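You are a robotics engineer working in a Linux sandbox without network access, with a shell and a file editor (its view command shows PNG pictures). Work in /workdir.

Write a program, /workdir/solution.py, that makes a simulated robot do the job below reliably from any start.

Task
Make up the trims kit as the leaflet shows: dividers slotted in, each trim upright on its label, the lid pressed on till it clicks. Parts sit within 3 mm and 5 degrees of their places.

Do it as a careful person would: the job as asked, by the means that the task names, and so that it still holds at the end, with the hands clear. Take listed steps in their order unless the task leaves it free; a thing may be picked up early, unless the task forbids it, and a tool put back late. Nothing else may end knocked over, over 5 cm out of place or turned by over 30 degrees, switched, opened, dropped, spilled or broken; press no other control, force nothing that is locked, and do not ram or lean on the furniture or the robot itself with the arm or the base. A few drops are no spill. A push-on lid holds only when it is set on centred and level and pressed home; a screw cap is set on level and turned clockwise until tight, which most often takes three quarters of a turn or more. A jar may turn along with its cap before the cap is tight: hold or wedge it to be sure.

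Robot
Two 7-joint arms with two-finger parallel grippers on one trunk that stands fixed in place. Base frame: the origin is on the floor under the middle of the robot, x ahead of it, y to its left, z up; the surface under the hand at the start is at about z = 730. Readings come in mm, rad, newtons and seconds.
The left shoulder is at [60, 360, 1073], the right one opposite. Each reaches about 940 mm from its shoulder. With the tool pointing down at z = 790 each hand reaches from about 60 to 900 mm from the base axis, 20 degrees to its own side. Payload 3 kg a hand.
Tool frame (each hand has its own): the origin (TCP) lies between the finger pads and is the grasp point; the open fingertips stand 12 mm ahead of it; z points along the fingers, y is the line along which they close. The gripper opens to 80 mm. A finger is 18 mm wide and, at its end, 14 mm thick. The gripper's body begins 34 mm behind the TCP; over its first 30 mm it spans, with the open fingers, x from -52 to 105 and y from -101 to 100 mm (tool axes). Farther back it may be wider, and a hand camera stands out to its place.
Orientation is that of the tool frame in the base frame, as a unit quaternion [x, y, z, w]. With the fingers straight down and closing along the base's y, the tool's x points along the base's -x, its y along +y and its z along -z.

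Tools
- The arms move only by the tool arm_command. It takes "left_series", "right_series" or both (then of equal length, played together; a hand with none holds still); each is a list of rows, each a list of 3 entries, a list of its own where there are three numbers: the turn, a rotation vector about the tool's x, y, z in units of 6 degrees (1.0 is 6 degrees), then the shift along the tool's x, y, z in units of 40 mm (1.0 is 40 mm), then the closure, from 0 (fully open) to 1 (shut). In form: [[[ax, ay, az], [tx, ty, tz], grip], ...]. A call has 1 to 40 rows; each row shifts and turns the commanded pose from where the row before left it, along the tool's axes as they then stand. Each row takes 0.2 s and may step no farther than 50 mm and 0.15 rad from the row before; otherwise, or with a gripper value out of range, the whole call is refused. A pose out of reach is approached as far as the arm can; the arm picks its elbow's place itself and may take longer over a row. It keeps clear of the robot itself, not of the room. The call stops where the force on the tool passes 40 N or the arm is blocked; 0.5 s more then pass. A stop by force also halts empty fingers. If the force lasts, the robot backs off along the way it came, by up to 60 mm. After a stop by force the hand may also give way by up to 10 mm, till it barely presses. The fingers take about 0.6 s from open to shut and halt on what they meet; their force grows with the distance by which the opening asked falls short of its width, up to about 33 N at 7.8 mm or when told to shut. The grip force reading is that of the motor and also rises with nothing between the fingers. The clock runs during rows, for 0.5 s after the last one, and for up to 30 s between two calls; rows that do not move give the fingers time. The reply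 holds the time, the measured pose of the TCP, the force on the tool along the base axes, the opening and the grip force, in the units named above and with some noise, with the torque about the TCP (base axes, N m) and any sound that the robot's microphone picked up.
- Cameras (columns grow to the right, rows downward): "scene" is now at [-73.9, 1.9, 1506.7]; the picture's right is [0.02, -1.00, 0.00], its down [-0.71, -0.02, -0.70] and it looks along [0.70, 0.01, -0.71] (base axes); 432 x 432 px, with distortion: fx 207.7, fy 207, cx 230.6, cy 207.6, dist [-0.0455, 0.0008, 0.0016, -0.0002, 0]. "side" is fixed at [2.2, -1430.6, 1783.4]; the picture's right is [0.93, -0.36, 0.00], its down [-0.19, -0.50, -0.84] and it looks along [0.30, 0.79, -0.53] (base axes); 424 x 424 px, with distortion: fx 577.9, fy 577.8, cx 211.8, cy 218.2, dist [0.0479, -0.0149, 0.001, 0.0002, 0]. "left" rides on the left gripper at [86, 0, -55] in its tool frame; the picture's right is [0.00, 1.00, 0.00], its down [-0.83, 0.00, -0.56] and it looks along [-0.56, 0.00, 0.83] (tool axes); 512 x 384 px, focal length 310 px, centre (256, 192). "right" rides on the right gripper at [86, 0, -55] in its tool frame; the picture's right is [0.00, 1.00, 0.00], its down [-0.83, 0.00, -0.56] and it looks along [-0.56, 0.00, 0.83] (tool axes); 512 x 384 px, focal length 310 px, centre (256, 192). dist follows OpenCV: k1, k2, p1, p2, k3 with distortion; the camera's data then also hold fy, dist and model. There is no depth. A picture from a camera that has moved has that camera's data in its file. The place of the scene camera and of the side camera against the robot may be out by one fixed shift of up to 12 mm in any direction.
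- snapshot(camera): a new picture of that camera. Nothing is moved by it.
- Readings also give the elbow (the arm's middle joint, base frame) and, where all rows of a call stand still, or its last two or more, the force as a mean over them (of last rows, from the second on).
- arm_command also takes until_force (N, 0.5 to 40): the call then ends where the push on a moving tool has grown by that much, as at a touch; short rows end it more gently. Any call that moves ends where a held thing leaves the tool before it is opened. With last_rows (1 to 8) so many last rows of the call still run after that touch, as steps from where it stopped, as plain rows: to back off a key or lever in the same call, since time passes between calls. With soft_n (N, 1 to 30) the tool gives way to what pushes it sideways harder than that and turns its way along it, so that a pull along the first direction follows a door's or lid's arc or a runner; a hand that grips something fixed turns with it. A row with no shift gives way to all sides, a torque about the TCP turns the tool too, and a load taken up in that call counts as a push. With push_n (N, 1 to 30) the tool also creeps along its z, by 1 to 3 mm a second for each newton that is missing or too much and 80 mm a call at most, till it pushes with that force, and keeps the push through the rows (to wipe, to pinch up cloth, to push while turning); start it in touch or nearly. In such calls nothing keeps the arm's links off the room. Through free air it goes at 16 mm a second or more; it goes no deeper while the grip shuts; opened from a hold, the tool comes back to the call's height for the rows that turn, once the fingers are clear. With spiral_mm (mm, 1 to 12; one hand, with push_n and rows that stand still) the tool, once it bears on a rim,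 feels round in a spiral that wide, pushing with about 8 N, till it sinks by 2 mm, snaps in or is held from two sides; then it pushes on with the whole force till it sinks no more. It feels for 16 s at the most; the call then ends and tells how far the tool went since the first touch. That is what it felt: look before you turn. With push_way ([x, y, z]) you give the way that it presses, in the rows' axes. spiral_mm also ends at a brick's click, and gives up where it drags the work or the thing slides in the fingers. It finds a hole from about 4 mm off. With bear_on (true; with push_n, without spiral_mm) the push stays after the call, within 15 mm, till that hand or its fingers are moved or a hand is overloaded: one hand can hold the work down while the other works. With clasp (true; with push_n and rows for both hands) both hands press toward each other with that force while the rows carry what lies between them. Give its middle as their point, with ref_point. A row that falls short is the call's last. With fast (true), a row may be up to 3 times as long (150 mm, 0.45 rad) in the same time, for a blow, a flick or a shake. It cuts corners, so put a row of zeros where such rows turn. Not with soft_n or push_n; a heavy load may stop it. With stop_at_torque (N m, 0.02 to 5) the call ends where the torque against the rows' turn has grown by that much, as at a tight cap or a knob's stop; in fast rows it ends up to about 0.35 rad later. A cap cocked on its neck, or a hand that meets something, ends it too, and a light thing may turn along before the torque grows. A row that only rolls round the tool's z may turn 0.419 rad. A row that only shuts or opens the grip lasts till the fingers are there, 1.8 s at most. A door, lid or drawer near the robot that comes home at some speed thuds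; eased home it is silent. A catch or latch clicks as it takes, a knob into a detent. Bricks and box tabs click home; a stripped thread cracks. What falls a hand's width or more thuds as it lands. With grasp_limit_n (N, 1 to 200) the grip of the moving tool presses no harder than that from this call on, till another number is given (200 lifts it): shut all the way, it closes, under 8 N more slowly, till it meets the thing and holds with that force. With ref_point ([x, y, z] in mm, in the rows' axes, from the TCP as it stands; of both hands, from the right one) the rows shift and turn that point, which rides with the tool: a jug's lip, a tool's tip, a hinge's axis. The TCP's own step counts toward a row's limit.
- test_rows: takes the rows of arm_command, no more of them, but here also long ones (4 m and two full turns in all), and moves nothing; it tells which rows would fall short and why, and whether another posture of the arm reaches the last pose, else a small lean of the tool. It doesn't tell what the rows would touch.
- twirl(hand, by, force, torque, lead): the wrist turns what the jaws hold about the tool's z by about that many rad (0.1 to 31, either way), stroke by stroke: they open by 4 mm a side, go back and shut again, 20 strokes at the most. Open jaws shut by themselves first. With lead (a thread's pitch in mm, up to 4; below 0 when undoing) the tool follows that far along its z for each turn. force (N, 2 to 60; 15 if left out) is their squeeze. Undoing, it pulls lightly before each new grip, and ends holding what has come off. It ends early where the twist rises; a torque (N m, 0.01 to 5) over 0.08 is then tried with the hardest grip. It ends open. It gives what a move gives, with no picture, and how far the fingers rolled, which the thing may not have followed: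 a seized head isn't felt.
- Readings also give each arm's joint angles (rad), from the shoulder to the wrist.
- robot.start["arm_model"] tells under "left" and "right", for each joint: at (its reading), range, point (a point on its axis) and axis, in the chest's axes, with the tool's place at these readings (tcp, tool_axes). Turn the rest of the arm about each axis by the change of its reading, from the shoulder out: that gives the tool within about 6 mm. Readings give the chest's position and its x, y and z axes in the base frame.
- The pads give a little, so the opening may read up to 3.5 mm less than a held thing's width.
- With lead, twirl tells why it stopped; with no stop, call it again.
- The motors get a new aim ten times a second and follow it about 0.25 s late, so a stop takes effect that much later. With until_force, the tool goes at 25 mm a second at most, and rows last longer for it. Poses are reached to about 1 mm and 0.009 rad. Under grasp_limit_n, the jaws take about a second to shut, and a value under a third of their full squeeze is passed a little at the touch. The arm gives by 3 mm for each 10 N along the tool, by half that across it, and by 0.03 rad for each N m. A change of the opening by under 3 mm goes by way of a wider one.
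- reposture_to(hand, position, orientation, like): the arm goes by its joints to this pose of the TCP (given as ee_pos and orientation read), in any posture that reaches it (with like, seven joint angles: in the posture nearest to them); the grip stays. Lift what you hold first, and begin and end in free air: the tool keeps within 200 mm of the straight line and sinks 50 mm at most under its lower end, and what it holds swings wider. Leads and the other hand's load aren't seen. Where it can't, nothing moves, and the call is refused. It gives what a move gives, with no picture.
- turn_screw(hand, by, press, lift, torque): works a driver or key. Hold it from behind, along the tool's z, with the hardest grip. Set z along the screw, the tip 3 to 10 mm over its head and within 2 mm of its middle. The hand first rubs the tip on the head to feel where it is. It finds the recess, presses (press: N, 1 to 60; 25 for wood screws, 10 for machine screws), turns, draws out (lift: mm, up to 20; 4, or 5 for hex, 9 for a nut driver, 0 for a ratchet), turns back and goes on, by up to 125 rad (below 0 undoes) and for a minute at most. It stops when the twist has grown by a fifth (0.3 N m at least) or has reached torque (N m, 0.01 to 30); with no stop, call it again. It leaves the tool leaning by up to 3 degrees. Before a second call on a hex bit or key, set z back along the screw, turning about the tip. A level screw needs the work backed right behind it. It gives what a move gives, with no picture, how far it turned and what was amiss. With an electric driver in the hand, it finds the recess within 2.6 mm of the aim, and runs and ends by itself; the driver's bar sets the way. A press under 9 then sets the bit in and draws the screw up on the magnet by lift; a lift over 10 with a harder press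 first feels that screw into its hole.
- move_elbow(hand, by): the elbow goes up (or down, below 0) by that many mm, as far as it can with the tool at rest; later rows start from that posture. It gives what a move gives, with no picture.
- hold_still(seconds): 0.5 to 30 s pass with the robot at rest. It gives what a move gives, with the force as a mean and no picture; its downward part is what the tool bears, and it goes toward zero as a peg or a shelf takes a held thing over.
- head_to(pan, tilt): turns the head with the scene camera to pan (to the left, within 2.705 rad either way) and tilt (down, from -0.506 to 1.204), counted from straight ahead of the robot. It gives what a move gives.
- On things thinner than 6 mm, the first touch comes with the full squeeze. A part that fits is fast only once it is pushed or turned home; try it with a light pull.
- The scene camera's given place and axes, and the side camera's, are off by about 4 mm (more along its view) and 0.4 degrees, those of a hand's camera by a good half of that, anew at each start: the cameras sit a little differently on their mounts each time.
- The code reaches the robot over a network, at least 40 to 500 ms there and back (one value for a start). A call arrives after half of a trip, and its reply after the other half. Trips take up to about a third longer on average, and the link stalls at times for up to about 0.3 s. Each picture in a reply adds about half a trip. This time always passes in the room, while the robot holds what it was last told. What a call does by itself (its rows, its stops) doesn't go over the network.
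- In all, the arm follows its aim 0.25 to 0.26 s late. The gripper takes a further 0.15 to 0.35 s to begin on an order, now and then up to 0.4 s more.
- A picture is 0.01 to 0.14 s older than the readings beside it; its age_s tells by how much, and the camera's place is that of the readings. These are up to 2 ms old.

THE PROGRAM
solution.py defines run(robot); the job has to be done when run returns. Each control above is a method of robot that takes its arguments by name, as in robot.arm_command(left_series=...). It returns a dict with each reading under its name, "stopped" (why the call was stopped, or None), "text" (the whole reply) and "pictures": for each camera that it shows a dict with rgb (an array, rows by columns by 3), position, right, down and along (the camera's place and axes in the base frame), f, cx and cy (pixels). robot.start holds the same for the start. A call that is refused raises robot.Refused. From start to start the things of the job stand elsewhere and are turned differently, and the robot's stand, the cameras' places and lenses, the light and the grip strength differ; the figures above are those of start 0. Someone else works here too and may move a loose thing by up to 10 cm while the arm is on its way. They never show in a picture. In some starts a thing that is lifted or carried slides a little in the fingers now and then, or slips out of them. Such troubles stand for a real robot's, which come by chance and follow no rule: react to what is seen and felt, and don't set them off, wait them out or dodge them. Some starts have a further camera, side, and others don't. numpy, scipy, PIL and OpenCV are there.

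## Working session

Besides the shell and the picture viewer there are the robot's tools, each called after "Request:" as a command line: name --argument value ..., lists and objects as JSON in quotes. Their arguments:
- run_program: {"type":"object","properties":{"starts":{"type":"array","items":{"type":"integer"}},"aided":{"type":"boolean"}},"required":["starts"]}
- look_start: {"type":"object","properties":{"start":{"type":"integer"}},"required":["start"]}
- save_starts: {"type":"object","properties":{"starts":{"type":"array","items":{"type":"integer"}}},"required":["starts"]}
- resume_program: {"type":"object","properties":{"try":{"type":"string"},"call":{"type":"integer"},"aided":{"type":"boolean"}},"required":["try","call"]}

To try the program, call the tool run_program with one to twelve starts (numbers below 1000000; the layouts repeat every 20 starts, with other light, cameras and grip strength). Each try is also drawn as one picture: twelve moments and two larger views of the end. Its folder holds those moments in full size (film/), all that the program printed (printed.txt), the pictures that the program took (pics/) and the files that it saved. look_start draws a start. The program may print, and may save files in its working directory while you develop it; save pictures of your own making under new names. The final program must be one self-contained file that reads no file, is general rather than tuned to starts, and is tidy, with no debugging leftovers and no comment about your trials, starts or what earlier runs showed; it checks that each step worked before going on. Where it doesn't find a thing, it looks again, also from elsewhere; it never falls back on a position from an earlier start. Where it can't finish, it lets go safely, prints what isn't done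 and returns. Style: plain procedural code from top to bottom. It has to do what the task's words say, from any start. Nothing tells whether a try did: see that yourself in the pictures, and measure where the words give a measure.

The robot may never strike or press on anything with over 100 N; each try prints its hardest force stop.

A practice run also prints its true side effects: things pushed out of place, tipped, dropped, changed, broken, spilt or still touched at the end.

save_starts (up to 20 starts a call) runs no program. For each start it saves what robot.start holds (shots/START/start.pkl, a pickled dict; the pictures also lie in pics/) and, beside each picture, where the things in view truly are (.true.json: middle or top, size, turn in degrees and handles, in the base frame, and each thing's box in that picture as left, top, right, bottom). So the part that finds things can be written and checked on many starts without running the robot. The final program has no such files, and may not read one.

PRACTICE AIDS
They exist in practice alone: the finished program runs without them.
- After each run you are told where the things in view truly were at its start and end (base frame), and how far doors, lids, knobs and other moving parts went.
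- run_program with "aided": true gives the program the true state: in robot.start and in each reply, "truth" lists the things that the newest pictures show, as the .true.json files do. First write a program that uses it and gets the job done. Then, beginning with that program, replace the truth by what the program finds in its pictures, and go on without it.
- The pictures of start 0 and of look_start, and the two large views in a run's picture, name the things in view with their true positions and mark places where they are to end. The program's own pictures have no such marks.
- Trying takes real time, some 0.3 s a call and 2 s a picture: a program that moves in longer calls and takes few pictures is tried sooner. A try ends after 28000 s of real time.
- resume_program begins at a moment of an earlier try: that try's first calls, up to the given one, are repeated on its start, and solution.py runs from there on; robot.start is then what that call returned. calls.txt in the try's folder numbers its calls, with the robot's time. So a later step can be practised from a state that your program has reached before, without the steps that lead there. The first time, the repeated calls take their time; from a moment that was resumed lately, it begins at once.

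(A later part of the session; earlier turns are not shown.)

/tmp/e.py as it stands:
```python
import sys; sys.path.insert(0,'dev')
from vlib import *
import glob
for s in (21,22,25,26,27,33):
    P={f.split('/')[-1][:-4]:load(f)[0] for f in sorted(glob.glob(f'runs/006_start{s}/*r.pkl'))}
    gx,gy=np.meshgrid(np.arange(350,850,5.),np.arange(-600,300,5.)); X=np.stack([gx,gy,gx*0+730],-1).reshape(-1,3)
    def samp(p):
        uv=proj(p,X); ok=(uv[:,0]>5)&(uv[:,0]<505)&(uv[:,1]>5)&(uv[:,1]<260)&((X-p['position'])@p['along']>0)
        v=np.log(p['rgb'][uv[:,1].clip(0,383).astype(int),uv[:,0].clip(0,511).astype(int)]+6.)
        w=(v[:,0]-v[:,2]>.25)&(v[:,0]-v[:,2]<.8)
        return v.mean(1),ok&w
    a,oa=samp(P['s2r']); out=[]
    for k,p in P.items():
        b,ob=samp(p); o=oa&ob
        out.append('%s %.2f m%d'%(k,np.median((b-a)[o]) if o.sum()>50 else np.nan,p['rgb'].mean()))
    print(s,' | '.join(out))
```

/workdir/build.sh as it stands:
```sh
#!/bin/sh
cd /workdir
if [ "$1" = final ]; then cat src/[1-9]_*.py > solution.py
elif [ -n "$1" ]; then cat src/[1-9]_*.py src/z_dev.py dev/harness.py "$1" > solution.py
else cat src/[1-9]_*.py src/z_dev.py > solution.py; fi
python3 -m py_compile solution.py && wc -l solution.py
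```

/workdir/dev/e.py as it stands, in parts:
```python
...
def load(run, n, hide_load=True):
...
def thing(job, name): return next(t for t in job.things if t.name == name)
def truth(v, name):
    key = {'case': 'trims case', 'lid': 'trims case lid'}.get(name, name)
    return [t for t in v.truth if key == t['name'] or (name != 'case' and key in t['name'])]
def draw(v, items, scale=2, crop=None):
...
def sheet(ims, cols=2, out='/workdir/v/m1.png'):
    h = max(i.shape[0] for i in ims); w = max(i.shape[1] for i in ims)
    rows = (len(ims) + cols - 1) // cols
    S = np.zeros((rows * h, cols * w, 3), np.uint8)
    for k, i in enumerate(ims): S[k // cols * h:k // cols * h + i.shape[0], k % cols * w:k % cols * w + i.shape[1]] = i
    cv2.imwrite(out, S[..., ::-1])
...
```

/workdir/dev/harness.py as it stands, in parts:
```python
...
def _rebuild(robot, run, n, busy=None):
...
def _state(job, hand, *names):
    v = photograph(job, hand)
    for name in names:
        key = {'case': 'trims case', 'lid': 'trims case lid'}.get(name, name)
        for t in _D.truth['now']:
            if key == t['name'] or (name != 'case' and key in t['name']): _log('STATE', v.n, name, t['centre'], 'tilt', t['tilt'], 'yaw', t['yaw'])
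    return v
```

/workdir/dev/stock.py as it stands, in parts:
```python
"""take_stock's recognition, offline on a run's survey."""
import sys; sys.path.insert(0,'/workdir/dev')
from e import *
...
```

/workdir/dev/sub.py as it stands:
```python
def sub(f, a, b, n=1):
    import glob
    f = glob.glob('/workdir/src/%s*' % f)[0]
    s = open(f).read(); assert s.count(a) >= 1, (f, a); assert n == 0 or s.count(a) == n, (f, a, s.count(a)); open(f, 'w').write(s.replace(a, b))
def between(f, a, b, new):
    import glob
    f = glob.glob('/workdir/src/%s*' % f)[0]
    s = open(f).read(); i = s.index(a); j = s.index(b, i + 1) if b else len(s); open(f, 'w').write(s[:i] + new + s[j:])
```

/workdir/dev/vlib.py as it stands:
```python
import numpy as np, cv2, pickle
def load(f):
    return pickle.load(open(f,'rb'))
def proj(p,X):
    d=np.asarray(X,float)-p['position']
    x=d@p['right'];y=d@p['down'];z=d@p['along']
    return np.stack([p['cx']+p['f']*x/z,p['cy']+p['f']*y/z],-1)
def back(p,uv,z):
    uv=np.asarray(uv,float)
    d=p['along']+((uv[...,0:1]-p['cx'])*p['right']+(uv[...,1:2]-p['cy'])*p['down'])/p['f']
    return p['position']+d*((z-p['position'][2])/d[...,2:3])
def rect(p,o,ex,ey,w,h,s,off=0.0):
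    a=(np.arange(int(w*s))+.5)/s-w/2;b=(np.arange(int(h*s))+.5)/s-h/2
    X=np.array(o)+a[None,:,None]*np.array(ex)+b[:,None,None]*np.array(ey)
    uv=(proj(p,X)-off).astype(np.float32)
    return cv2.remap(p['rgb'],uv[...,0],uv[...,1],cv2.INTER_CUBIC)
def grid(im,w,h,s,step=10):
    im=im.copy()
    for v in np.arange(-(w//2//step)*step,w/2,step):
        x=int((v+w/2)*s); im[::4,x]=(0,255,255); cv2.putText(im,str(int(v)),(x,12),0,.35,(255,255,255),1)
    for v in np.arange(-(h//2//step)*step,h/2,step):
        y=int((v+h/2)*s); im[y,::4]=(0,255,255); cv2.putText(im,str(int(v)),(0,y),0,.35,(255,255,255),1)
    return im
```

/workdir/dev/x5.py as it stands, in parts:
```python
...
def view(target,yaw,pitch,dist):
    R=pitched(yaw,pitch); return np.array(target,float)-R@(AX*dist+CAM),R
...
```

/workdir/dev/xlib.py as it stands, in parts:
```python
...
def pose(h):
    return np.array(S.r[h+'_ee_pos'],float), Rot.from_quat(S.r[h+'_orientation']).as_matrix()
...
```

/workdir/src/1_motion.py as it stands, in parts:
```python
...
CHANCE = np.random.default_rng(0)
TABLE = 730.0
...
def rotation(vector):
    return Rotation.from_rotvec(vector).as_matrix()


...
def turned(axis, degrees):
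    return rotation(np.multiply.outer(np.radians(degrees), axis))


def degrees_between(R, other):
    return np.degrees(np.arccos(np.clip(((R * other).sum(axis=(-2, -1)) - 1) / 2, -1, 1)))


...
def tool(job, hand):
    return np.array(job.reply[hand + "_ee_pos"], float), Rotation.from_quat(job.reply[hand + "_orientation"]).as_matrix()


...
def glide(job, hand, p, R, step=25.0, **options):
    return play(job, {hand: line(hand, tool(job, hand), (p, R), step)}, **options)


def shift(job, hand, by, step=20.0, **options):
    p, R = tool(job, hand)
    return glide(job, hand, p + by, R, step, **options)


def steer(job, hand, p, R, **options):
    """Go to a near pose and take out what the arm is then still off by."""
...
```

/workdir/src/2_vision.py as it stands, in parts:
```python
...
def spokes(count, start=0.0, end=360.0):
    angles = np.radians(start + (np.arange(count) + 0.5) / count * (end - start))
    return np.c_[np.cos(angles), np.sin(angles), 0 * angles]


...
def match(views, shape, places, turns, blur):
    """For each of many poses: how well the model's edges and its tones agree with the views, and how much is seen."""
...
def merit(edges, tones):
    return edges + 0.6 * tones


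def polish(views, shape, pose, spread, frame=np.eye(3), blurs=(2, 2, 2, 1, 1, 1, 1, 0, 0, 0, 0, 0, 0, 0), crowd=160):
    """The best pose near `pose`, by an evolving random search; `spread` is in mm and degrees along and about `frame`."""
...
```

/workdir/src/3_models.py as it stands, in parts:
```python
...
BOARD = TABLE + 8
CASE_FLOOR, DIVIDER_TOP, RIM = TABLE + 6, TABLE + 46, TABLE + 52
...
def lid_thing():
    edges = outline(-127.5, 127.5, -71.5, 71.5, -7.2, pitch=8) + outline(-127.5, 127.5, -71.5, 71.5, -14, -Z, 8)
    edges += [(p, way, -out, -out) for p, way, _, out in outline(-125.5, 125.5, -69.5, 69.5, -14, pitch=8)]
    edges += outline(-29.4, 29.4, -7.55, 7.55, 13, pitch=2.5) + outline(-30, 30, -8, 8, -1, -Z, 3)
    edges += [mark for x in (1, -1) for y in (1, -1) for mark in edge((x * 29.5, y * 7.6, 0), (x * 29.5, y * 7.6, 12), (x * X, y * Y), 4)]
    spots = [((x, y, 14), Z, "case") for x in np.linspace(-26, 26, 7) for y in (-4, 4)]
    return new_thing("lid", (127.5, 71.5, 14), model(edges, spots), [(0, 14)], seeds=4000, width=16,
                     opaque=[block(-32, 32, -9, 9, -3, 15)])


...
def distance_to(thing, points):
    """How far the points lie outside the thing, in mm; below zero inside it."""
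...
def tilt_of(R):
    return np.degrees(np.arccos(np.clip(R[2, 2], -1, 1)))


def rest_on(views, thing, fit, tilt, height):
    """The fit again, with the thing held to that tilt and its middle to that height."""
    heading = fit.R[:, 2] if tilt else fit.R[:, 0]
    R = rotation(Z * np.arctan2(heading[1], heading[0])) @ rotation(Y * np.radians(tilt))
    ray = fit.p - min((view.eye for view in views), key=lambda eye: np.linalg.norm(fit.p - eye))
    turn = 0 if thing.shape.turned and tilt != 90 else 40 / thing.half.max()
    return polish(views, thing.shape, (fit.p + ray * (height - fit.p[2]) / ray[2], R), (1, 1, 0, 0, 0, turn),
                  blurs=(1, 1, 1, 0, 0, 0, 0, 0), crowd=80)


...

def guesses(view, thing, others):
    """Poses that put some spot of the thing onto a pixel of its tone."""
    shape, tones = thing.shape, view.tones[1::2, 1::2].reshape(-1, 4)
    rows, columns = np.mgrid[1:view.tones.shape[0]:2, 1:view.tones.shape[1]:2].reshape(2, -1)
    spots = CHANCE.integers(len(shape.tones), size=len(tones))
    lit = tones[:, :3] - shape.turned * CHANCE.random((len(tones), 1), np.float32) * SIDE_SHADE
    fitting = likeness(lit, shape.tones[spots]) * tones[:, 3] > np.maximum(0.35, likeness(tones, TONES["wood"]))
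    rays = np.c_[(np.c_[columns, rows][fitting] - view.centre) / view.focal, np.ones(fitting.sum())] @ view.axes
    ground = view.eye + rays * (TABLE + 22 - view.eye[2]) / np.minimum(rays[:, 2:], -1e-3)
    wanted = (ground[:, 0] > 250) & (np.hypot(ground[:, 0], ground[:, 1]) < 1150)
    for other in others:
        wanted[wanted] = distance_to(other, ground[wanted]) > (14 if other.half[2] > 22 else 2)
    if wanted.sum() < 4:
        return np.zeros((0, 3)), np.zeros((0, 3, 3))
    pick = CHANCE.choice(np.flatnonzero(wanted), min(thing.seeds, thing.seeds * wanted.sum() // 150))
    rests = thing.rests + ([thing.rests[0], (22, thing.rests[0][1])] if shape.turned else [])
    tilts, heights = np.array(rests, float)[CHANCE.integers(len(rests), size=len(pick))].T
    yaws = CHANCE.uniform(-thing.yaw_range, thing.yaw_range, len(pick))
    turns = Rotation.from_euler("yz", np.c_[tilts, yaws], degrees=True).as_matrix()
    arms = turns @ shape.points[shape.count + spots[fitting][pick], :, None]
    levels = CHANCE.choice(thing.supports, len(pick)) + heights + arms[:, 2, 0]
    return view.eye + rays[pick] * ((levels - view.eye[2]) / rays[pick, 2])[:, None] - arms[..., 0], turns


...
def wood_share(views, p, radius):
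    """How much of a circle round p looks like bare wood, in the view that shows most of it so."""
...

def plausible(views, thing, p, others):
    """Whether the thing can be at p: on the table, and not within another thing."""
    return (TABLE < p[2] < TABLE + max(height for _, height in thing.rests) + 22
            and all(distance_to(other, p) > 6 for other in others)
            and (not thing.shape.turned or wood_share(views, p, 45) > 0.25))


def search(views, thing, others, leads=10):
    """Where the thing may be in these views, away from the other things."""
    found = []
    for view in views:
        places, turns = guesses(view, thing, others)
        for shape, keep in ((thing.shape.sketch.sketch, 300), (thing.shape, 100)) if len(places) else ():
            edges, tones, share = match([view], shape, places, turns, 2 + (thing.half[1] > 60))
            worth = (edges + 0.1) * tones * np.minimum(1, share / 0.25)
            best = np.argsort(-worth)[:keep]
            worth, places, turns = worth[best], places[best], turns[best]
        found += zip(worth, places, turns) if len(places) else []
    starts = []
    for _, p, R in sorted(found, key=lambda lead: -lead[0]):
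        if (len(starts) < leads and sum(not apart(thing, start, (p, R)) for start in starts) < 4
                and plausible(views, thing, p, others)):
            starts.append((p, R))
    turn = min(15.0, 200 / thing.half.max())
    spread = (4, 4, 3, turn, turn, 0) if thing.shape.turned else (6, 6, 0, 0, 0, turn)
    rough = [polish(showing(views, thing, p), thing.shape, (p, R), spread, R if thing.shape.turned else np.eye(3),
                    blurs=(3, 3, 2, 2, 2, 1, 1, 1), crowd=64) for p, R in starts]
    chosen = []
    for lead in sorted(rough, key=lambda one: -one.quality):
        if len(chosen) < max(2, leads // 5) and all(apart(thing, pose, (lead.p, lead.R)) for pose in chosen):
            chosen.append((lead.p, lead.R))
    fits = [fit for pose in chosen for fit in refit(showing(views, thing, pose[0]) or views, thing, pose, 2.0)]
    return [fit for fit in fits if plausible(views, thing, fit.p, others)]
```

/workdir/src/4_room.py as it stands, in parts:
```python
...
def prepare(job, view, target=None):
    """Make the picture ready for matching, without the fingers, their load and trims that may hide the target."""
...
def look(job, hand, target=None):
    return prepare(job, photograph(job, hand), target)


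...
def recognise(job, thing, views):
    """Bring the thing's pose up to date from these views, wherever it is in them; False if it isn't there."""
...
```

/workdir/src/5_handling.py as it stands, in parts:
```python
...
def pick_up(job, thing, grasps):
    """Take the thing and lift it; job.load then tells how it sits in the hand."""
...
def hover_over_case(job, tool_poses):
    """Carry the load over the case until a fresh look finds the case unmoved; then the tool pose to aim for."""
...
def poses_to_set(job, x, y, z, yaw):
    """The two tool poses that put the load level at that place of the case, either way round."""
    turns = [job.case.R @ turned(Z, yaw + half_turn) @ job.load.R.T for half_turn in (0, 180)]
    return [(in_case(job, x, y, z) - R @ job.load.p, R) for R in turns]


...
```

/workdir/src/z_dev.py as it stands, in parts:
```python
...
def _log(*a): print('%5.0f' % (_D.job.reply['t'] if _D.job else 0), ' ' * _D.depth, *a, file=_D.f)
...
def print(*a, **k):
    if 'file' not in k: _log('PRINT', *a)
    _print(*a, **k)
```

```bash
cd /workdir && cat runs/016_start11/log.txt | cut -c1-330 | sed 's/  */ /g'
```

```text
 571 see case [1] True [ 490.9 -188.8 756. ] tilt 0 yaw -22.3 ['e0.57 t0.33 s0.40'] ERR [-0.1 0.2 0. ] tilt 0 yaw -23.0
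 574 REPLY ['heard: snap']
 575 stop right [494.1, -190.4, 810.4] [-3.6, 1.3, 2.2] gap 15.5
 576 TRY 3 0 0 proud 8.4
 576 REPLY ['the right tool went since the first touch: [1.4, 3.9, -0.9]']
 593 after spiral proud 7.4 moved [1.2 4. 7.4]
 593 STATE 2 lid [496.0, -186.0, 789.0] tilt 0 yaw -26.0
 593 STATE 2 case [496.0, -186.0, 756.0] tilt 0 yaw -26.0
 597 see case [3] False [ 490.9 -188.8 756. ] tilt 0 yaw -22.3 ['e0.36 t0.23 s0.38 x', 'e0.34 t0.22 s0.29 x'] ERR [ 0.9 -0.8 -10. ] tilt 0 yaw -23.0
 601 stop right [492.1, -185.4, 809.3] [0.6, -1.1, -5.3] gap 15.5
 602 TRY 0 3 0 proud 7.3
 602 REPLY ['the right tool went since the first touch: [1.0, 3.4, 0.0]', 'stopped in row 2 (right hand): the force on the tool passed its limit at 40 N (the readings are from after the stop); the commanded pose is now the measured one']
 602 stop right [493.2, -182.0, 809.5] [1.2, -0.3, -2.8] gap 15.5
 606 after spiral proud 7.5 moved [-0.2 4.1 7.5]
 606 STATE 4 lid [493.0, -182.0, 789.0] tilt 0 yaw -22.0
 606 STATE 4 case [493.0, -182.0, 756.0] tilt 0 yaw -22.0
 609 see case [5] True [ 477.5 -192.1 756. ] tilt 0 yaw -22.0 ['e0.38 t0.24 s0.38', 'e0.37 t0.22 s0.29'] ERR [-13.5 -4.1 -10. ] tilt 0 yaw -22.0
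 613 stop right [477.0, -191.8, 809.9] [0.8, 0.5, -5.7] gap 15.5
 615 TRY 0 0 1.2 proud 7.9
 615 REPLY ['the right tool went since the first touch: [0.9, 5.7, 0.0]']
 632 after spiral proud 7.5 moved [-1.5 5.9 7.5]
 632 STATE 6 lid [478.0, -186.0, 789.0] tilt 0 yaw -21.0
 632 STATE 6 case [478.0, -186.0, 756.0] tilt 0 yaw -21.0
 635 see case [7] True [ 463.1 -196.1 756. ] tilt 0 yaw -21.4 ['e0.45 t0.21 s0.29 x', 'e0.37 t0.25 s0.38'] ERR [-12.9 -4.1 -10. ] tilt 0 yaw -22.0
 639 stop right [459.8, -192.5, 809.4] [0.8, -0.7, -5.2] gap 15.5
 641 TRY -4 2 0.6 proud 7.4
 641 REPLY ['the right tool went since the first touch: [-1.9, 3.9, 0.0]', 'stopped in row 2 (right hand): the force on the tool passed its limit at 40 N (the readings are from after the stop); the commanded pose is now the measured one']
 641 stop right [458.1, -188.7, 809.5] [0.8, -0.5, -3.7] gap 15.5
 653 after spiral proud 7.5 moved [-3.2 3.1 7.5]
 653 STATE 8 lid [458.0, -188.0, 789.0] tilt 0 yaw -21.0
 653 STATE 8 case [458.0, -188.0, 756.0] tilt 0 yaw -21.0
 656 see case [9] True [ 457.7 -202.8 756. ] tilt 0 yaw -21.2 ['e0.43 t0.21 s0.21 x', 'e0.39 t0.22 s0.39'] ERR [ -5.3 -6.8 -10. ] tilt 0 yaw -21.0
 660 stop right [459.3, -205.8, 809.6] [0.2, -0.1, -4.5] gap 15.5
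 661 TRY 2.5 -2.5 -0.8 proud 7.6
 661 REPLY ['the right tool went since the first touch: [-1.8, 4.0, 0.1]', 'stopped in row 2 (right hand): the force on the tool passed its limit at 40 N (the readings are from after the stop); the commanded pose is now the measured one']
 661 stop right [457.5, -201.9, 809.5] [0.3, 0.3, -5.4] gap 15.5
 666 after spiral proud 7.5 moved [-2.8 3.2 7.5]
 666 STATE 10 lid [457.0, -202.0, 789.0] tilt 0 yaw -22.0
 666 STATE 10 case [457.0, -202.0, 756.0] tilt 0 yaw -22.0
```

```bash
cd /workdir && grep -n snapshot runs/014_start4/calls.txt | sed -n 16,21p; grep -E "mount|SLOT_DIVIDER long|see long" runs/014_start4/log.txt | cut -c1-200
cat > dev/x2.py <<'EOF'
def run(robot):
    job = _rebuild(robot, '014_start4', 19)
    lid = job.lid
    pick_up(job, lid, lid_grasps)
    hand = job.load.hand
    hover_over_case(job, lambda: poses_to_set(job, 0, 0, RIM + 8, 0))
    def aim(x, y, turn, z=RIM - 6 + 14):
        R0 = tool(job, hand)[1]
        return min(poses_to_set(job, x, y, z, turn), key=lambda pose: degrees_between(pose[1], R0))
    for x, y, turn in ((3, 0, 0), (0, 3, 0), (0, 0, 1.2), (-4, 2, 0.6), (2.5, -2.5, -0.8)):
        p, R = aim(0, 0, 0)
        glide(job, hand, p + 18 * Z, R)
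        recognise(job, job.case, [look(job, hand)])
        p, R = aim(x, y, turn)
        steer(job, hand, p + 9 * Z, R, until_force=6)
        shift(job, hand, -14 * Z, 2.0, until_force=6)
        _log('TRY', x, y, turn, 'proud', round(tool(job, hand)[0][2] - p[2], 1))
        _state(job, hand, 'lid', 'case')
        job.reply = job.robot.arm_command(**{hand + '_series': [[[0, 0, 0], [0, 0, 0], 1.0]] * 2}, push_n=9, spiral_mm=6)
        _log('after spiral proud', round(tool(job, hand)[0][2] - p[2], 1), 'moved', (tool(job, hand)[0] - p) @ job.case.R)
        _state(job, hand, 'lid', 'case')
        if 'snap' in job.reply['text']: break
        shift(job, hand, 15 * Z, 3.0)
EOF
./build.sh dev/x2.py
```

```text
32:32 57.2 s snapshot
35:35 62.4 s snapshot
38:38 67.6 s snapshot
42:42 103.8 s snapshot
52:52 120.1 s snapshot
63:63 138.8 s snapshot
   67  mount {'left': [-1.96, 0.27, -0.14, 0.16, 0.01, -0.08], 'right': [-0.76, 0.16, -1.43, 0.01, -0.04, 0.17]} [ 480.9 -253.4  756. ]
   67  see long divider [1, 2] True [ 558.1 -504.6  758. ] tilt 0 yaw -90.0 ['e0.55 t0.68 s1.44', 'e0.28 t0.76 s0.68 x'] ERR [0.1 0.4 0. ] tilt 0 yaw -90.0
   67  SLOT_DIVIDER long divider cpu 52 wall 239
  103   see long divider [19] True [ 558.3 -504.8  758. ] tilt 0 yaw -90.1 ['e0.87 t0.54 s0.50'] ERR [0.3 0.2 0. ] tilt 0 yaw -90.0
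1448 solution.py
```

Request:
resume_program --try "014_start4" --call 42 --aided true

```text
start 4: the program ran to its end; ended at 257 s after 68 calls; force stops 0; side effects: trims lid is still touched; picture: runs/017_start4/film.png
truly, at the start (base frame, mm): trims case middle [481.0, -253.0, 756.0], turned 4.0 degrees; long divider middle [558.0, -505.0, 758.0], turned -90.0 degrees; short divider middle [591.0, -445.0, 758.0], turned -90.0 degrees; short divider middle [621.0, -565.0, 758.0], turned -90.0 degrees; short divider middle [651.0, -445.0, 758.0], turned -90.0 degrees; small white spool middle [746.0, 14.0, 757.0], turned -90.0 degrees; small red spool middle [788.0, 18.0, 757.0], turned -179.0 degrees; small blue spool middle [725.0, 188.0, 757.0], turned -105.0 degrees; needle tube middle [653.0, 46.0, 757.0], turned -11.0 degrees; elastic roll middle [493.0, -108.0, 745.0], turned 132.0 degrees; size label roll middle [464.0, 33.0, 745.0], turned -121.0 degrees; orange button pot middle [481.0, 165.0, 748.0], turned 110.0 degrees; press stud tin middle [507.0, 300.0, 744.0], turned 132.0 degrees; trims case lid middle [751.0, -505.0, 752.0], turned -90.0 degrees; small pink spool middle [578.0, 159.0, 757.0], turned -90.0 degrees; trims kit parts board middle [683.0, -505.0, 740.0], turned -90.0 degrees
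truly, at the end (base frame, mm): trims case middle [468.0, -246.0, 756.0], turned 4.0 degrees; long divider middle [558.0, -505.0, 758.0], turned -90.0 degrees; short divider middle [591.0, -445.0, 758.0], turned -90.0 degrees; short divider middle [621.0, -565.0, 758.0], turned -90.0 degrees; short divider middle [651.0, -445.0, 758.0], turned -90.0 degrees; small white spool middle [746.0, 14.0, 757.0], turned -90.0 degrees; small red spool middle [788.0, 18.0, 757.0], turned -179.0 degrees; small blue spool middle [725.0, 188.0, 757.0], turned -105.0 degrees; needle tube middle [653.0, 46.0, 757.0], turned -11.0 degrees; elastic roll middle [493.0, -108.0, 745.0], turned 132.0 degrees; size label roll middle [464.0, 33.0, 745.0], turned -121.0 degrees; orange button pot middle [481.0, 165.0, 748.0], turned 110.0 degrees; press stud tin middle [507.0, 300.0, 744.0], turned 132.0 degrees; trims case lid middle [469.0, -246.0, 802.0], turned -176.0 degrees; trims kit parts board middle [683.0, -505.0, 740.0], turned -90.0 degrees; small pink spool middle [578.0, 159.0, 757.0], turned -90.0 degrees
```

```bash
cd /workdir && cat runs/017_start4/log.txt | cut -c1-230 | sed 's/  */ /g'
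```

```text
 102 plan 390 ('right', array([ 750.8, -504.3, 763.5]), 'lean 0 gap 32 cost 0', '')
 109 see lid [1] True [ 751. -501.8 749.2] tilt 0 yaw -90.1 ['e0.57 t0.78 s0.38', 'e0.57 t0.77 s0.39'] ERR [-0. 3.2 -2.8] tilt 0 yaw -90.0
 109 plan 390 ('right', array([ 750.9, -501.8, 760.7]), 'lean 0 gap 32 cost 0', '')
 122 held lid 15.9 [ 0. 0. 11.5] pitch -0.1
 128 inhand 2 [ 0. 0. 11.5] pitch -0.1 SEEN [ 0.4 -0.2 -3.1] -0.4 m0.86 TAKEN gap 15.9 TRUE [ 2.4 0.2 -2.8] tilt 0
 128 see case [2] True [ 480.8 -253.4 756. ] tilt 0 yaw 4.0 ['e0.80 t0.56 s0.40'] ERR [-0.2 -0.4 0. ] tilt 0 yaw 4.0
 129 see case [3] True [ 480.8 -253.7 756. ] tilt 0 yaw 3.9 ['e0.76 t0.54 s0.38'] ERR [-0.2 -0.7 0. ] tilt 0 yaw 4.0
 134 stop right [484.3, -252.9, 799.0] [-1.1, -1.7, 2.2] gap 15.9
 137 TRY 3 0 0 proud 0.5
 137 STATE 4 lid [481.0, -253.0, 790.0] tilt 0 yaw -176.0
 137 STATE 4 case [481.0, -253.0, 756.0] tilt 0 yaw 4.0
 137 REPLY ['the right tool went since the first touch: [0.8, 6.1, 0.0]']
 155 after spiral proud 0.3 moved [1.3 6.4 0.3]
 155 STATE 5 lid [482.0, -247.0, 790.0] tilt 0 yaw -176.0
 155 STATE 5 case [481.0, -247.0, 756.0] tilt 0 yaw 4.0
 159 see case [6] True [ 482.4 -247.7 756. ] tilt 0 yaw 3.7 ['e0.80 t0.53 s0.36', 'e0.80 t0.53 s0.36'] ERR [-0.6 -0.7 0. ] tilt 0 yaw 4.0
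 165 stop right [483.4, -244.5, 804.7] [0.0, 0.5, 0.2] gap 15.9
 167 TRY 0 3 0 proud 6.2
 167 STATE 7 lid [480.0, -245.0, 796.0] tilt 0 yaw -176.0
 167 STATE 7 case [483.0, -247.0, 756.0] tilt 0 yaw 4.0
 167 REPLY ['the right tool went since the first touch: [2.1, -1.8, -5.0]', 'stopped in row 2 (right hand): it sank and bears again, or is held from two sides; the commanded pose is now the measured one']
 167 stop right [485.1, -246.2, 799.7] [-0.7, -1.3, 0.5] gap 16.0
 174 after spiral proud 1.2 moved [ 2.3 -1.8 1.2]
 174 STATE 8 lid [482.0, -247.0, 791.0] tilt 1 yaw -176.0
 174 STATE 8 case [482.0, -247.0, 756.0] tilt 0 yaw 4.0
 178 see case [9] True [ 482.1 -248.2 756. ] tilt 0 yaw 3.3 ['e0.65 t0.52 s0.38'] ERR [ 0.1 -0.2 0. ] tilt 0 yaw 4.0
 184 stop right [482.7, -248.0, 805.0] [0.7, 0.7, 1.0] gap 15.9
 185 TRY 0 0 1.2 proud 6.5
 185 STATE 10 lid [480.0, -248.0, 796.0] tilt 1 yaw -175.0
 185 STATE 10 case [482.0, -248.0, 756.0] tilt 0 yaw 4.0
 185 REPLY ['the right tool went since the first touch: [1.4, 1.2, -5.8]', 'stopped in row 2 (right hand): it sank and bears again, or is held from two sides; the commanded pose is now the measured one']
 185 stop right [484.1, -246.6, 798.9] [0.0, 0.5, 3.0] gap 15.9
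 195 after spiral proud 0.4 moved [1.5 1.2 0.4]
 195 STATE 11 lid [481.0, -247.0, 790.0] tilt 0 yaw -176.0
 195 STATE 11 case [481.0, -247.0, 756.0] tilt 0 yaw 4.0
 199 see case [12] True [ 480.7 -247.5 756. ] tilt 0 yaw 3.9 ['e0.79 t0.56 s0.38'] ERR [-0.3 -0.5 0. ] tilt 0 yaw 4.0
 204 stop right [476.8, -245.6, 803.5] [0.1, 0.0, -0.8] gap 15.9
 207 TRY -4 2 0.6 proud 5.0
 207 STATE 13 lid [474.0, -246.0, 795.0] tilt 1 yaw -176.0
 207 STATE 13 case [481.0, -247.0, 756.0] tilt 0 yaw 4.0
 207 REPLY ['the right tool went since the first touch: [4.7, 0.1, -2.8]']
 224 after spiral proud 0.8 moved [ 5. -0.5 0.8]
 224 STATE 14 lid [479.0, -246.0, 790.0] tilt 0 yaw -176.0
 224 STATE 14 case [479.0, -246.0, 756.0] tilt 0 yaw 4.0
 229 see case [15] True [ 475.7 -246.9 756. ] tilt 0 yaw 4.0 ['e0.65 t0.55 s0.39', 'e0.65 t0.55 s0.39'] ERR [-0.3 0.1 0. ] tilt 0 yaw 4.0
 234 stop right [478.5, -248.8, 804.7] [0.0, 0.2, -0.9] gap 15.9
 236 TRY 2.5 -2.5 -0.8 proud 6.2
 236 STATE 16 lid [476.0, -249.0, 796.0] tilt 1 yaw -177.0
 236 STATE 16 case [476.0, -247.0, 756.0] tilt 0 yaw 4.0
 236 REPLY ['the right tool went since the first touch: [-6.3, 1.6, -4.8]']
 254 after spiral proud 0.2 moved [-6.2 2.4 0.2]
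 254 STATE 17 lid [469.0, -247.0, 790.0] tilt 0 yaw -176.0
 254 STATE 17 case [469.0, -248.0, 756.0] tilt 0 yaw 4.0
```

```bash
cd /workdir && awk '/PRESS_LID_ON/{f=1} f' runs/014_start14/log.txt | sed -n 24,70p | sed 's/  */ /g' | cut -c1-170; python3 dev/e.py 014_start14 69 70 71 72 73 74
```

```text
 808 inhand 67 [ 2. 0.1 17.2] pitch 0.3 SEEN [ 0.1 -0. 0.3] 0.3 m0.89 gap 15.6 TRUE [-2. 0.2 2.6] tilt 1
 808 see case [67] True [657.6 25. 756. ] tilt 0 yaw 37.0 ['e0.73 t0.37 s0.42'] ERR [-0.4 0. 0. ] tilt 0 yaw 37.0
 813 stop right [658.0, 26.3, 810.0] [-0.8, -3.2, 1.0] gap 15.6
 817 inhand 68 [ 2. 0.1 17.2] pitch 0.3 SEEN [1.8 0.1 0.3] 0.3 m0.89 gap 15.6 TRUE [-2.3 -0.3 3.4] tilt 1
 817 see case [68] True [657.7 26. 756. ] tilt 0 yaw 36.9 ['e0.66 t0.35 s0.42'] ERR [-0.3 -0. 0. ] tilt 0 yaw 37.0
 823 stop right [659.7, 25.7, 810.0] [-3.4, -0.8, 1.6] gap 15.6
 825 PUT_BACK cpu 111 wall 1192
 825 REPLY ['stopped in row 8 (right hand): the held thing left the tool; the commanded pose is now the measured one']
 825 stop right [703.1, -69.5, 835.7] [0.5, -2.3, -1.1] gap 0.0
 828 PRINT the lid slipped out of the fingers; trying again
 828 PRESS_LID_ON lid cpu 111 wall 1197
 828 FIND_AGAIN right lid cpu 111 wall 1197
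 831 see lid [69] True [728.8 -62.4 752. ] tilt 0 yaw 34.2 ['e0.44 t0.70 s0.63', 'e0.42 t0.69 s0.64'] ERR [ 0.8 7.6 -22. ] tilt 19 yaw -146.0
 831 plan 390 ('right', array([728.8, -62.4, 765. ]), 'lean 3 gap 32 cost 15', '')
 836 see lid [70] True [740.2 -58.5 744. ] tilt 1 yaw 34.4 ['e0.45 t0.67 s0.39', 'e0.45 t0.65 s0.39'] ERR [ 12.2 11.5 -30. ] tilt 19 yaw -146.0
 836 plan 390 ('right', array([740.3, -58.6, 755.5]), 'lean 1 gap 32 cost 0', '')
 840 see lid [71] True [738.1 -59.1 744. ] tilt 0 yaw 34.3 ['e0.42 t0.67 s0.39', 'e0.47 t0.68 s0.38'] ERR [ 10.1 10.9 -30. ] tilt 19 yaw -146.0
 840 plan 390 ('right', array([738.1, -59.1, 755.5]), 'lean 0 gap 32 cost 0', '')
 843 stop right [738.7, -59.6, 792.2] [0.2, -0.3, 1.8] gap 31.8
 846 PRINT the fingers met something on the way to the lid; trying again
 846 PRESS_LID_ON lid cpu 114 wall 1222
 846 plan 390 ('right', array([738.1, -59.1, 755.5]), 'lean 0 gap 32 cost 0', '')
 848 see lid [72] True [740.5 -59.8 744. ] tilt 0 yaw 34.8 ['e0.38 t0.68 s0.39', 'e0.41 t0.68 s0.38'] ERR [ 12.5 10.2 -30. ] tilt 19 yaw -146.0
 848 plan 390 ('right', array([740.5, -59.8, 755.5]), 'lean 0 gap 32 cost 0', '')
 851 stop right [740.7, -60.2, 791.9] [0.3, 0.3, 1.8] gap 32.0
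 854 PRINT the fingers met something on the way to the lid; trying again
 854 PRESS_LID_ON lid cpu 115 wall 1235
 854 plan 390 ('right', array([740.5, -59.8, 755.5]), 'lean 0 gap 32 cost 0', '')
 856 see lid [73] True [739. -59.3 745.1] tilt 3 yaw 35.6 ['e0.48 t0.69 s0.39', 'e0.40 t0.68 s0.39'] ERR [ 11. 10.7 -28.9] tilt 19 yaw -146.0
 856 plan 390 ('right', array([738.6, -59.8, 756.6]), 'lean 3 gap 32 cost 0', '')
 859 stop right [737.5, -61.4, 791.8] [0.7, 0.8, 1.6] gap 31.7
 862 PRINT the fingers met something on the way to the lid; trying again
 862 PRESS_LID_ON lid cpu 116 wall 1248
 862 plan 390 ('right', array([738.6, -59.8, 756.6]), 'lean 3 gap 32 cost 0', '')
 864 see lid [74] True [740.9 -58.1 746.4] tilt 2 yaw 35.8 ['e0.48 t0.68 s0.38', 'e0.47 t0.68 s0.39'] ERR [ 12.9 11.9 -27.6] tilt 19 yaw -146.0
 864 plan 390 ('right', array([740.7, -58.5, 757.9]), 'lean 2 gap 32 cost 0', '')
 868 stop right [739.8, -60.1, 791.7] [-0.5, -0.3, 1.6] gap 31.9
 871 PRINT the fingers met something on the way to the lid; trying again
 875 PRINT Not done: the lid is not in place
```

View /workdir/v/m1.png

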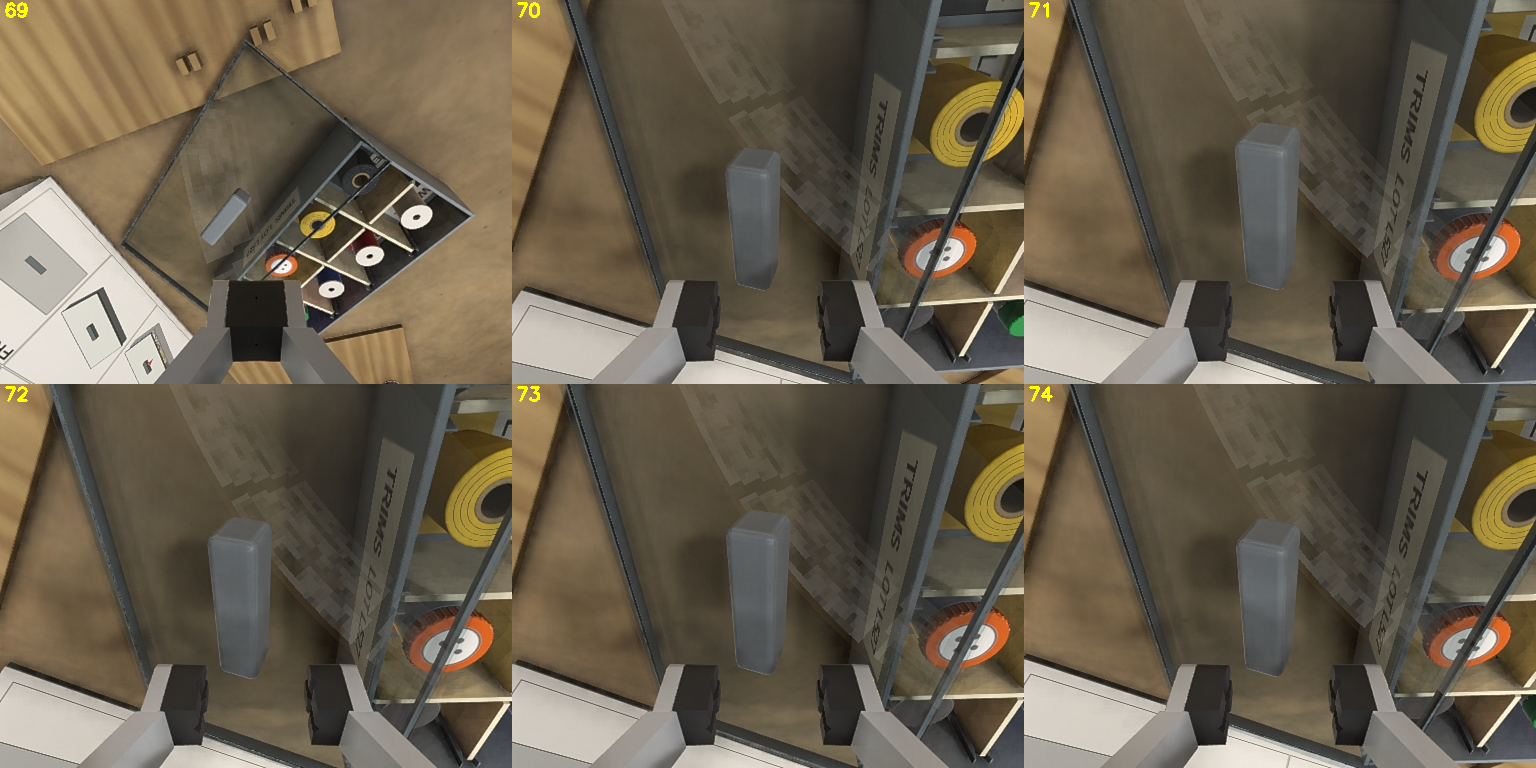

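```bash
cd /workdir && cat > /tmp/p1.py <<'EOF'
import sys; sys.path.insert(0, '/workdir/dev')
from sub import *
between('3_', 'def rest_on(', 'def guesses(', '''def nearest_eye(views, p):
    return min((view.eye for view in views), key=lambda eye: np.linalg.norm(p - eye))


def rest_on(views, thing, fit, tilt, height):
    """The fit again, with the thing held to that tilt and its middle to that height."""
    heading = fit.R[:, 2] if tilt else fit.R[:, 0]
    R = rotation(Z * np.arctan2(heading[1], heading[0])) @ rotation(Y * np.radians(tilt))
    ray = fit.p - nearest_eye(views, fit.p)
    turn = 0 if thing.shape.turned and tilt != 90 else 40 / thing.half.max()
    return polish(views, thing.shape, (fit.p + ray * (height - fit.p[2]) / ray[2], R), (1, 1, 0, 0, 0, turn),
                  blurs=(1, 1, 1, 0, 0, 0, 0, 0), crowd=80)


def propped(views, lid, pose, count=4000):
    """Likely poses of the lid with its handle on the same sight line, at any slope and with its lowest corner borne."""
    supports = CHANCE.choice(lid.supports, count)
    slopes = rotation((np.where(supports == RIM, 0.08, 0.6) * CHANCE.random(count) ** 2)[:, None] * spokes(count))
    turns = slopes @ turned(Z, CHANCE.normal(np.degrees(np.arctan2(pose[1][1, 0], pose[1][0, 0])), 2, count))
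    eye = nearest_eye(views, pose[0])
    ray = pose[0] + 10 * pose[1][:, 2] - eye
    heights = supports + np.abs(turns[:, 2]) @ lid.half + 10 * turns[:, 2, 2]
    places = eye + np.outer((heights - eye[2]) / ray[2], ray) - 10 * turns[..., 2] + CHANCE.normal(0, 1, (count, 3))
    edges, tones, _ = match(views, lid.shape.sketch, places, turns, 2)
    return [(places[i], turns[i]) for i in np.argsort(-merit(edges, tones))[:3]]


def refit(views, thing, pose, loose=3.0):
    """Fits of the thing near the given pose; those in which it rests flat count for more."""
    turn = min(8.0, 35 * loose / thing.half.max())
    if len(thing.supports) == 1:
        return [polish(views, thing.shape, pose, (loose, loose, 0, 0, 0, turn), crowd=120)]
    tip = turn if thing.shape.turned else 1.5
    spread, blurs = (loose, loose, loose, tip, tip, 0 if thing.shape.turned else turn), (2,) * 4 + (1,) * 5 + (0,) * 9
    fit = polish(views, thing.shape, pose, spread, pose[1], blurs)
    if not thing.shape.turned:
        rivals = [polish(views, thing.shape, seed, spread, seed[1], blurs) for seed in propped(views, thing, (fit.p, fit.R))]
        fit = max([fit] + rivals, key=lambda one: one.merit)
    if fit.R[2, 2] < (0 if thing.two_ended else -0.7):
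        fit.R = fit.R @ rotation(np.pi * X)
    askew = min(abs(tilt_of(fit.R) - tilt) for tilt, _ in thing.rests)
    fit.quality *= 0.75 if thing.shape.turned and askew < 11 else 0.88
    return [fit] + [rest_on(views, thing, fit, tilt, support + height) for tilt, height in thing.rests for support in thing.supports
                    if abs(tilt_of(fit.R) - tilt) < 35 and abs(support + height - fit.p[2]) < 14]


''')
sub('3_', 'seeds=4000, width=16,\n', 'supports=(TABLE, BOARD, RIM), width=16,\n')
between('3_', 'def plausible(', 'def search(', '''def plausible(views, thing, p, others):
    """Whether the thing can be at p: at a height where it may rest, and not within another thing."""
    heights = [height for _, height in thing.rests]
    return (TABLE + min(heights) - 5 < p[2] < max(thing.supports) + max(heights) + 14
            and all(distance_to(other, p) > 6 for other in others)
            and (not thing.shape.turned or wood_share(views, p, 45) > 0.25))


''')
EOF
python3 /tmp/p1.py
cat > dev/lidfit.py <<'EOF'
import sys, re, glob, time
sys.argv, args = sys.argv[:1], sys.argv[1:]
exec(open('/workdir/dev/e.py').read().split("if __name__")[0])
from multiprocessing import Pool
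def one(a):
    run, n = a
    job, v = load(run, n); lid = job.lid
    prepare(job, v, lid)
    t = truth(v, 'lid')
    if not t: return None
    t = t[0]; t0 = time.process_time()
    if lid.p[2] == TABLE + 14 and n > 19 and abs(v.gap) < 3: lid.lost = True
    ok = recognise(job, lid, [v])
    return '%s %d %s err %s tilt %.0f/%d dyaw %.1f  %.1fs' % (run, n, ok, lid.p - t['centre'], tilt_of(lid.R), t['tilt'], (np.degrees(np.arctan2(lid.R[1, 0], lid.R[0, 0])) - t['yaw'] + 90) % 180 - 90, time.process_time() - t0)
jobs = []
for pre in args:
    for d in sorted(glob.glob('/workdir/runs/%s_*' % pre)):
        for l in open(d + '/log.txt'):
            m = re.search(r'see lid \[(\d+)\]', l)
            if m and int(m.group(1)) > 12: jobs.append((d.split('/')[-1], int(m.group(1))))
with Pool(4) as p:
    for r in p.map(one, jobs): print(r)
EOF
nproc; python3 dev/lidfit.py 012 014
```

```text
2
012_start0 56 True err [-0.4  0.5 -0.7] tilt 0/0 dyaw 0.3  1.6s
012_start0 57 True err [-0.2  0.3 -0.1] tilt 2/0 dyaw 0.3  1.5s
012_start0 58 True err [ 0.1 -0.6  0. ] tilt 0/0 dyaw 0.4  3.9s
012_start0 59 True err [ 0.2  0.8 -0.8] tilt 1/0 dyaw 0.2  1.3s
012_start1 58 True err [0.1 0.1 0. ] tilt 0/0 dyaw 0.4  1.9s
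012_start2 73 True err [0.2 0.6 1.2] tilt 4/3 dyaw 0.3  3.4s
012_start2 74 True err [-2.   0.2  0.3] tilt 3/3 dyaw 0.1  1.8s
012_start5 66 True err [-0.1 -0.   0. ] tilt 0/0 dyaw 0.3  1.6s
012_start6 69 True err [ 1.5  0.3 -0.4] tilt 0/0 dyaw 0.3  1.5s
012_start7 63 True err [0.2 0.8 0. ] tilt 0/0 dyaw 0.2  1.6s
012_start8 70 True err [ 0.6 -0.1  0. ] tilt 0/0 dyaw 0.3  1.3s
012_start9 54 True err [ 0.5 -1.9  2. ] tilt 0/3 dyaw 0.7  3.7s
014_start11 55 True err [ 0.2 -0.1  0. ] tilt 0/0 dyaw -0.1  1.8s
014_start13 58 True err [-1.7 -1.   2.3] tilt 1/3 dyaw -0.1  3.3s
014_start13 67 True err [-2.1 -2.2  3.3] tilt 2/3 dyaw 0.3  3.4s
014_start13 68 True err [-0.8 -0.6  1.2] tilt 2/3 dyaw 0.5  3.2s
014_start13 69 True err [ 0.1 -0.3 -0.5] tilt 3/3 dyaw 0.3  1.6s
014_start13 70 True err [ 0.4 -0.5  0. ] tilt 0/0 dyaw 0.2  3.4s
014_start13 71 True err [-0.1 -1.1  0.8] tilt 1/0 dyaw -0.3  1.5s
014_start14 60 True err [0.3 0.2 0. ] tilt 0/0 dyaw -0.3  1.7s
014_start14 69 True err [  1.6   8.2 -22. ] tilt 0/19 dyaw 0.1  1.9s
014_start14 70 True err [ 12.2  11.5 -30.1] tilt 1/19 dyaw 0.4  5.2s
014_start14 71 True err [ 16.1  15.  -27.6] tilt 3/19 dyaw 1.8  3.4s
014_start14 72 True err [ 12.5  10.2 -30. ] tilt 0/19 dyaw 0.8  1.5s
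014_start14 73 True err [ 11.   10.6 -28.9] tilt 3/19 dyaw 1.6  1.3s
014_start14 74 True err [ 18.8   7.3 -26.3] tilt 10/19 dyaw 1.9  5.0s
014_start15 57 True err [-0.  -0.6 -0.7] tilt 3/3 dyaw -0.4  1.7s
014_start3 79 True err [ 0.2  0.3 -0.3] tilt 1/0 dyaw 0.1  1.7s
014_start4 60 True err [0.2 0.3 0. ] tilt 0/0 dyaw -0.2  1.9s
```

```bash
cd /workdir && cat > /tmp/t1.py <<'EOF'
import sys; sys.argv = sys.argv[:1]
exec(open('/workdir/dev/e.py').read().split("if __name__")[0])
ims = []
for n in (69, 71):
    job, v = load('014_start14', n); lid = job.lid; prepare(job, v, lid)
    t = truth(v, 'lid')[0]; print(t)
    best = None
    for s in (19, -19):
        R = turned(Z, t['yaw']) @ turned(X, s); p = np.array(t['centre'], float)
        f = polish([v], lid.shape, (p, R), (3, 3, 3, 1.5, 1.5, 1), R, (2,) * 4 + (1,) * 5 + (0,) * 9)
        print(s, f.p - p, tilt_of(f.R), f.edges, f.tones, f.share, 'low', f.p[2] - np.abs(f.R[2]) @ lid.half, [match([v], lid.shape.sketch, f.p[None], f.R[None], b)[0] .round(2).tolist() for b in range(4)])
        if best is None or f.merit > best.merit: best = f
    ims.append(draw(v, [(lid.shape, best.p, best.R, (255, 0, 0))], 1.5))
sheet(ims)
EOF
python3 /tmp/t1.py
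```

```text
{'name': 'trims case lid', 'centre': [728.0, -70.0, 774.0], 'size': [255.0, 143.0, 28.0], 'yaw': -146.0, 'tilt': 19, 'foot_top_z': [736.0, 811.0]}
19 [ 4.4 -1.9 -4.1] 13.564797611151905 0.3095786509660406 0.7336404106833718 0.6534090909090909 low 738.4399582304013 [[0.31], [0.4], [0.57], [0.81]]
-19 [0.5 1.  0. ] 17.147092822064938 0.6480079891552123 0.7410061823857295 0.5636346990411932 low 738.4404271723233 [[0.66], [0.73], [0.91], [1.11]]
{'name': 'trims case lid', 'centre': [728.0, -70.0, 774.0], 'size': [255.0, 143.0, 28.0], 'yaw': -146.0, 'tilt': 19, 'foot_top_z': [736.0, 811.0]}
19 [-1.1 -4.6  2.9] 17.601467383086256 0.31661946054683276 0.7104120006808987 0.3824760765550239 low 738.1935367836614 [[0.34], [0.33], [0.38], [0.55]]
-19 [-0.3  1.1  1.3] 18.034280911099877 0.5477182082491963 0.7305806643002993 0.4016802482057416 low 739.4095744917953 [[0.54], [0.59], [0.75], [1.01]]
```

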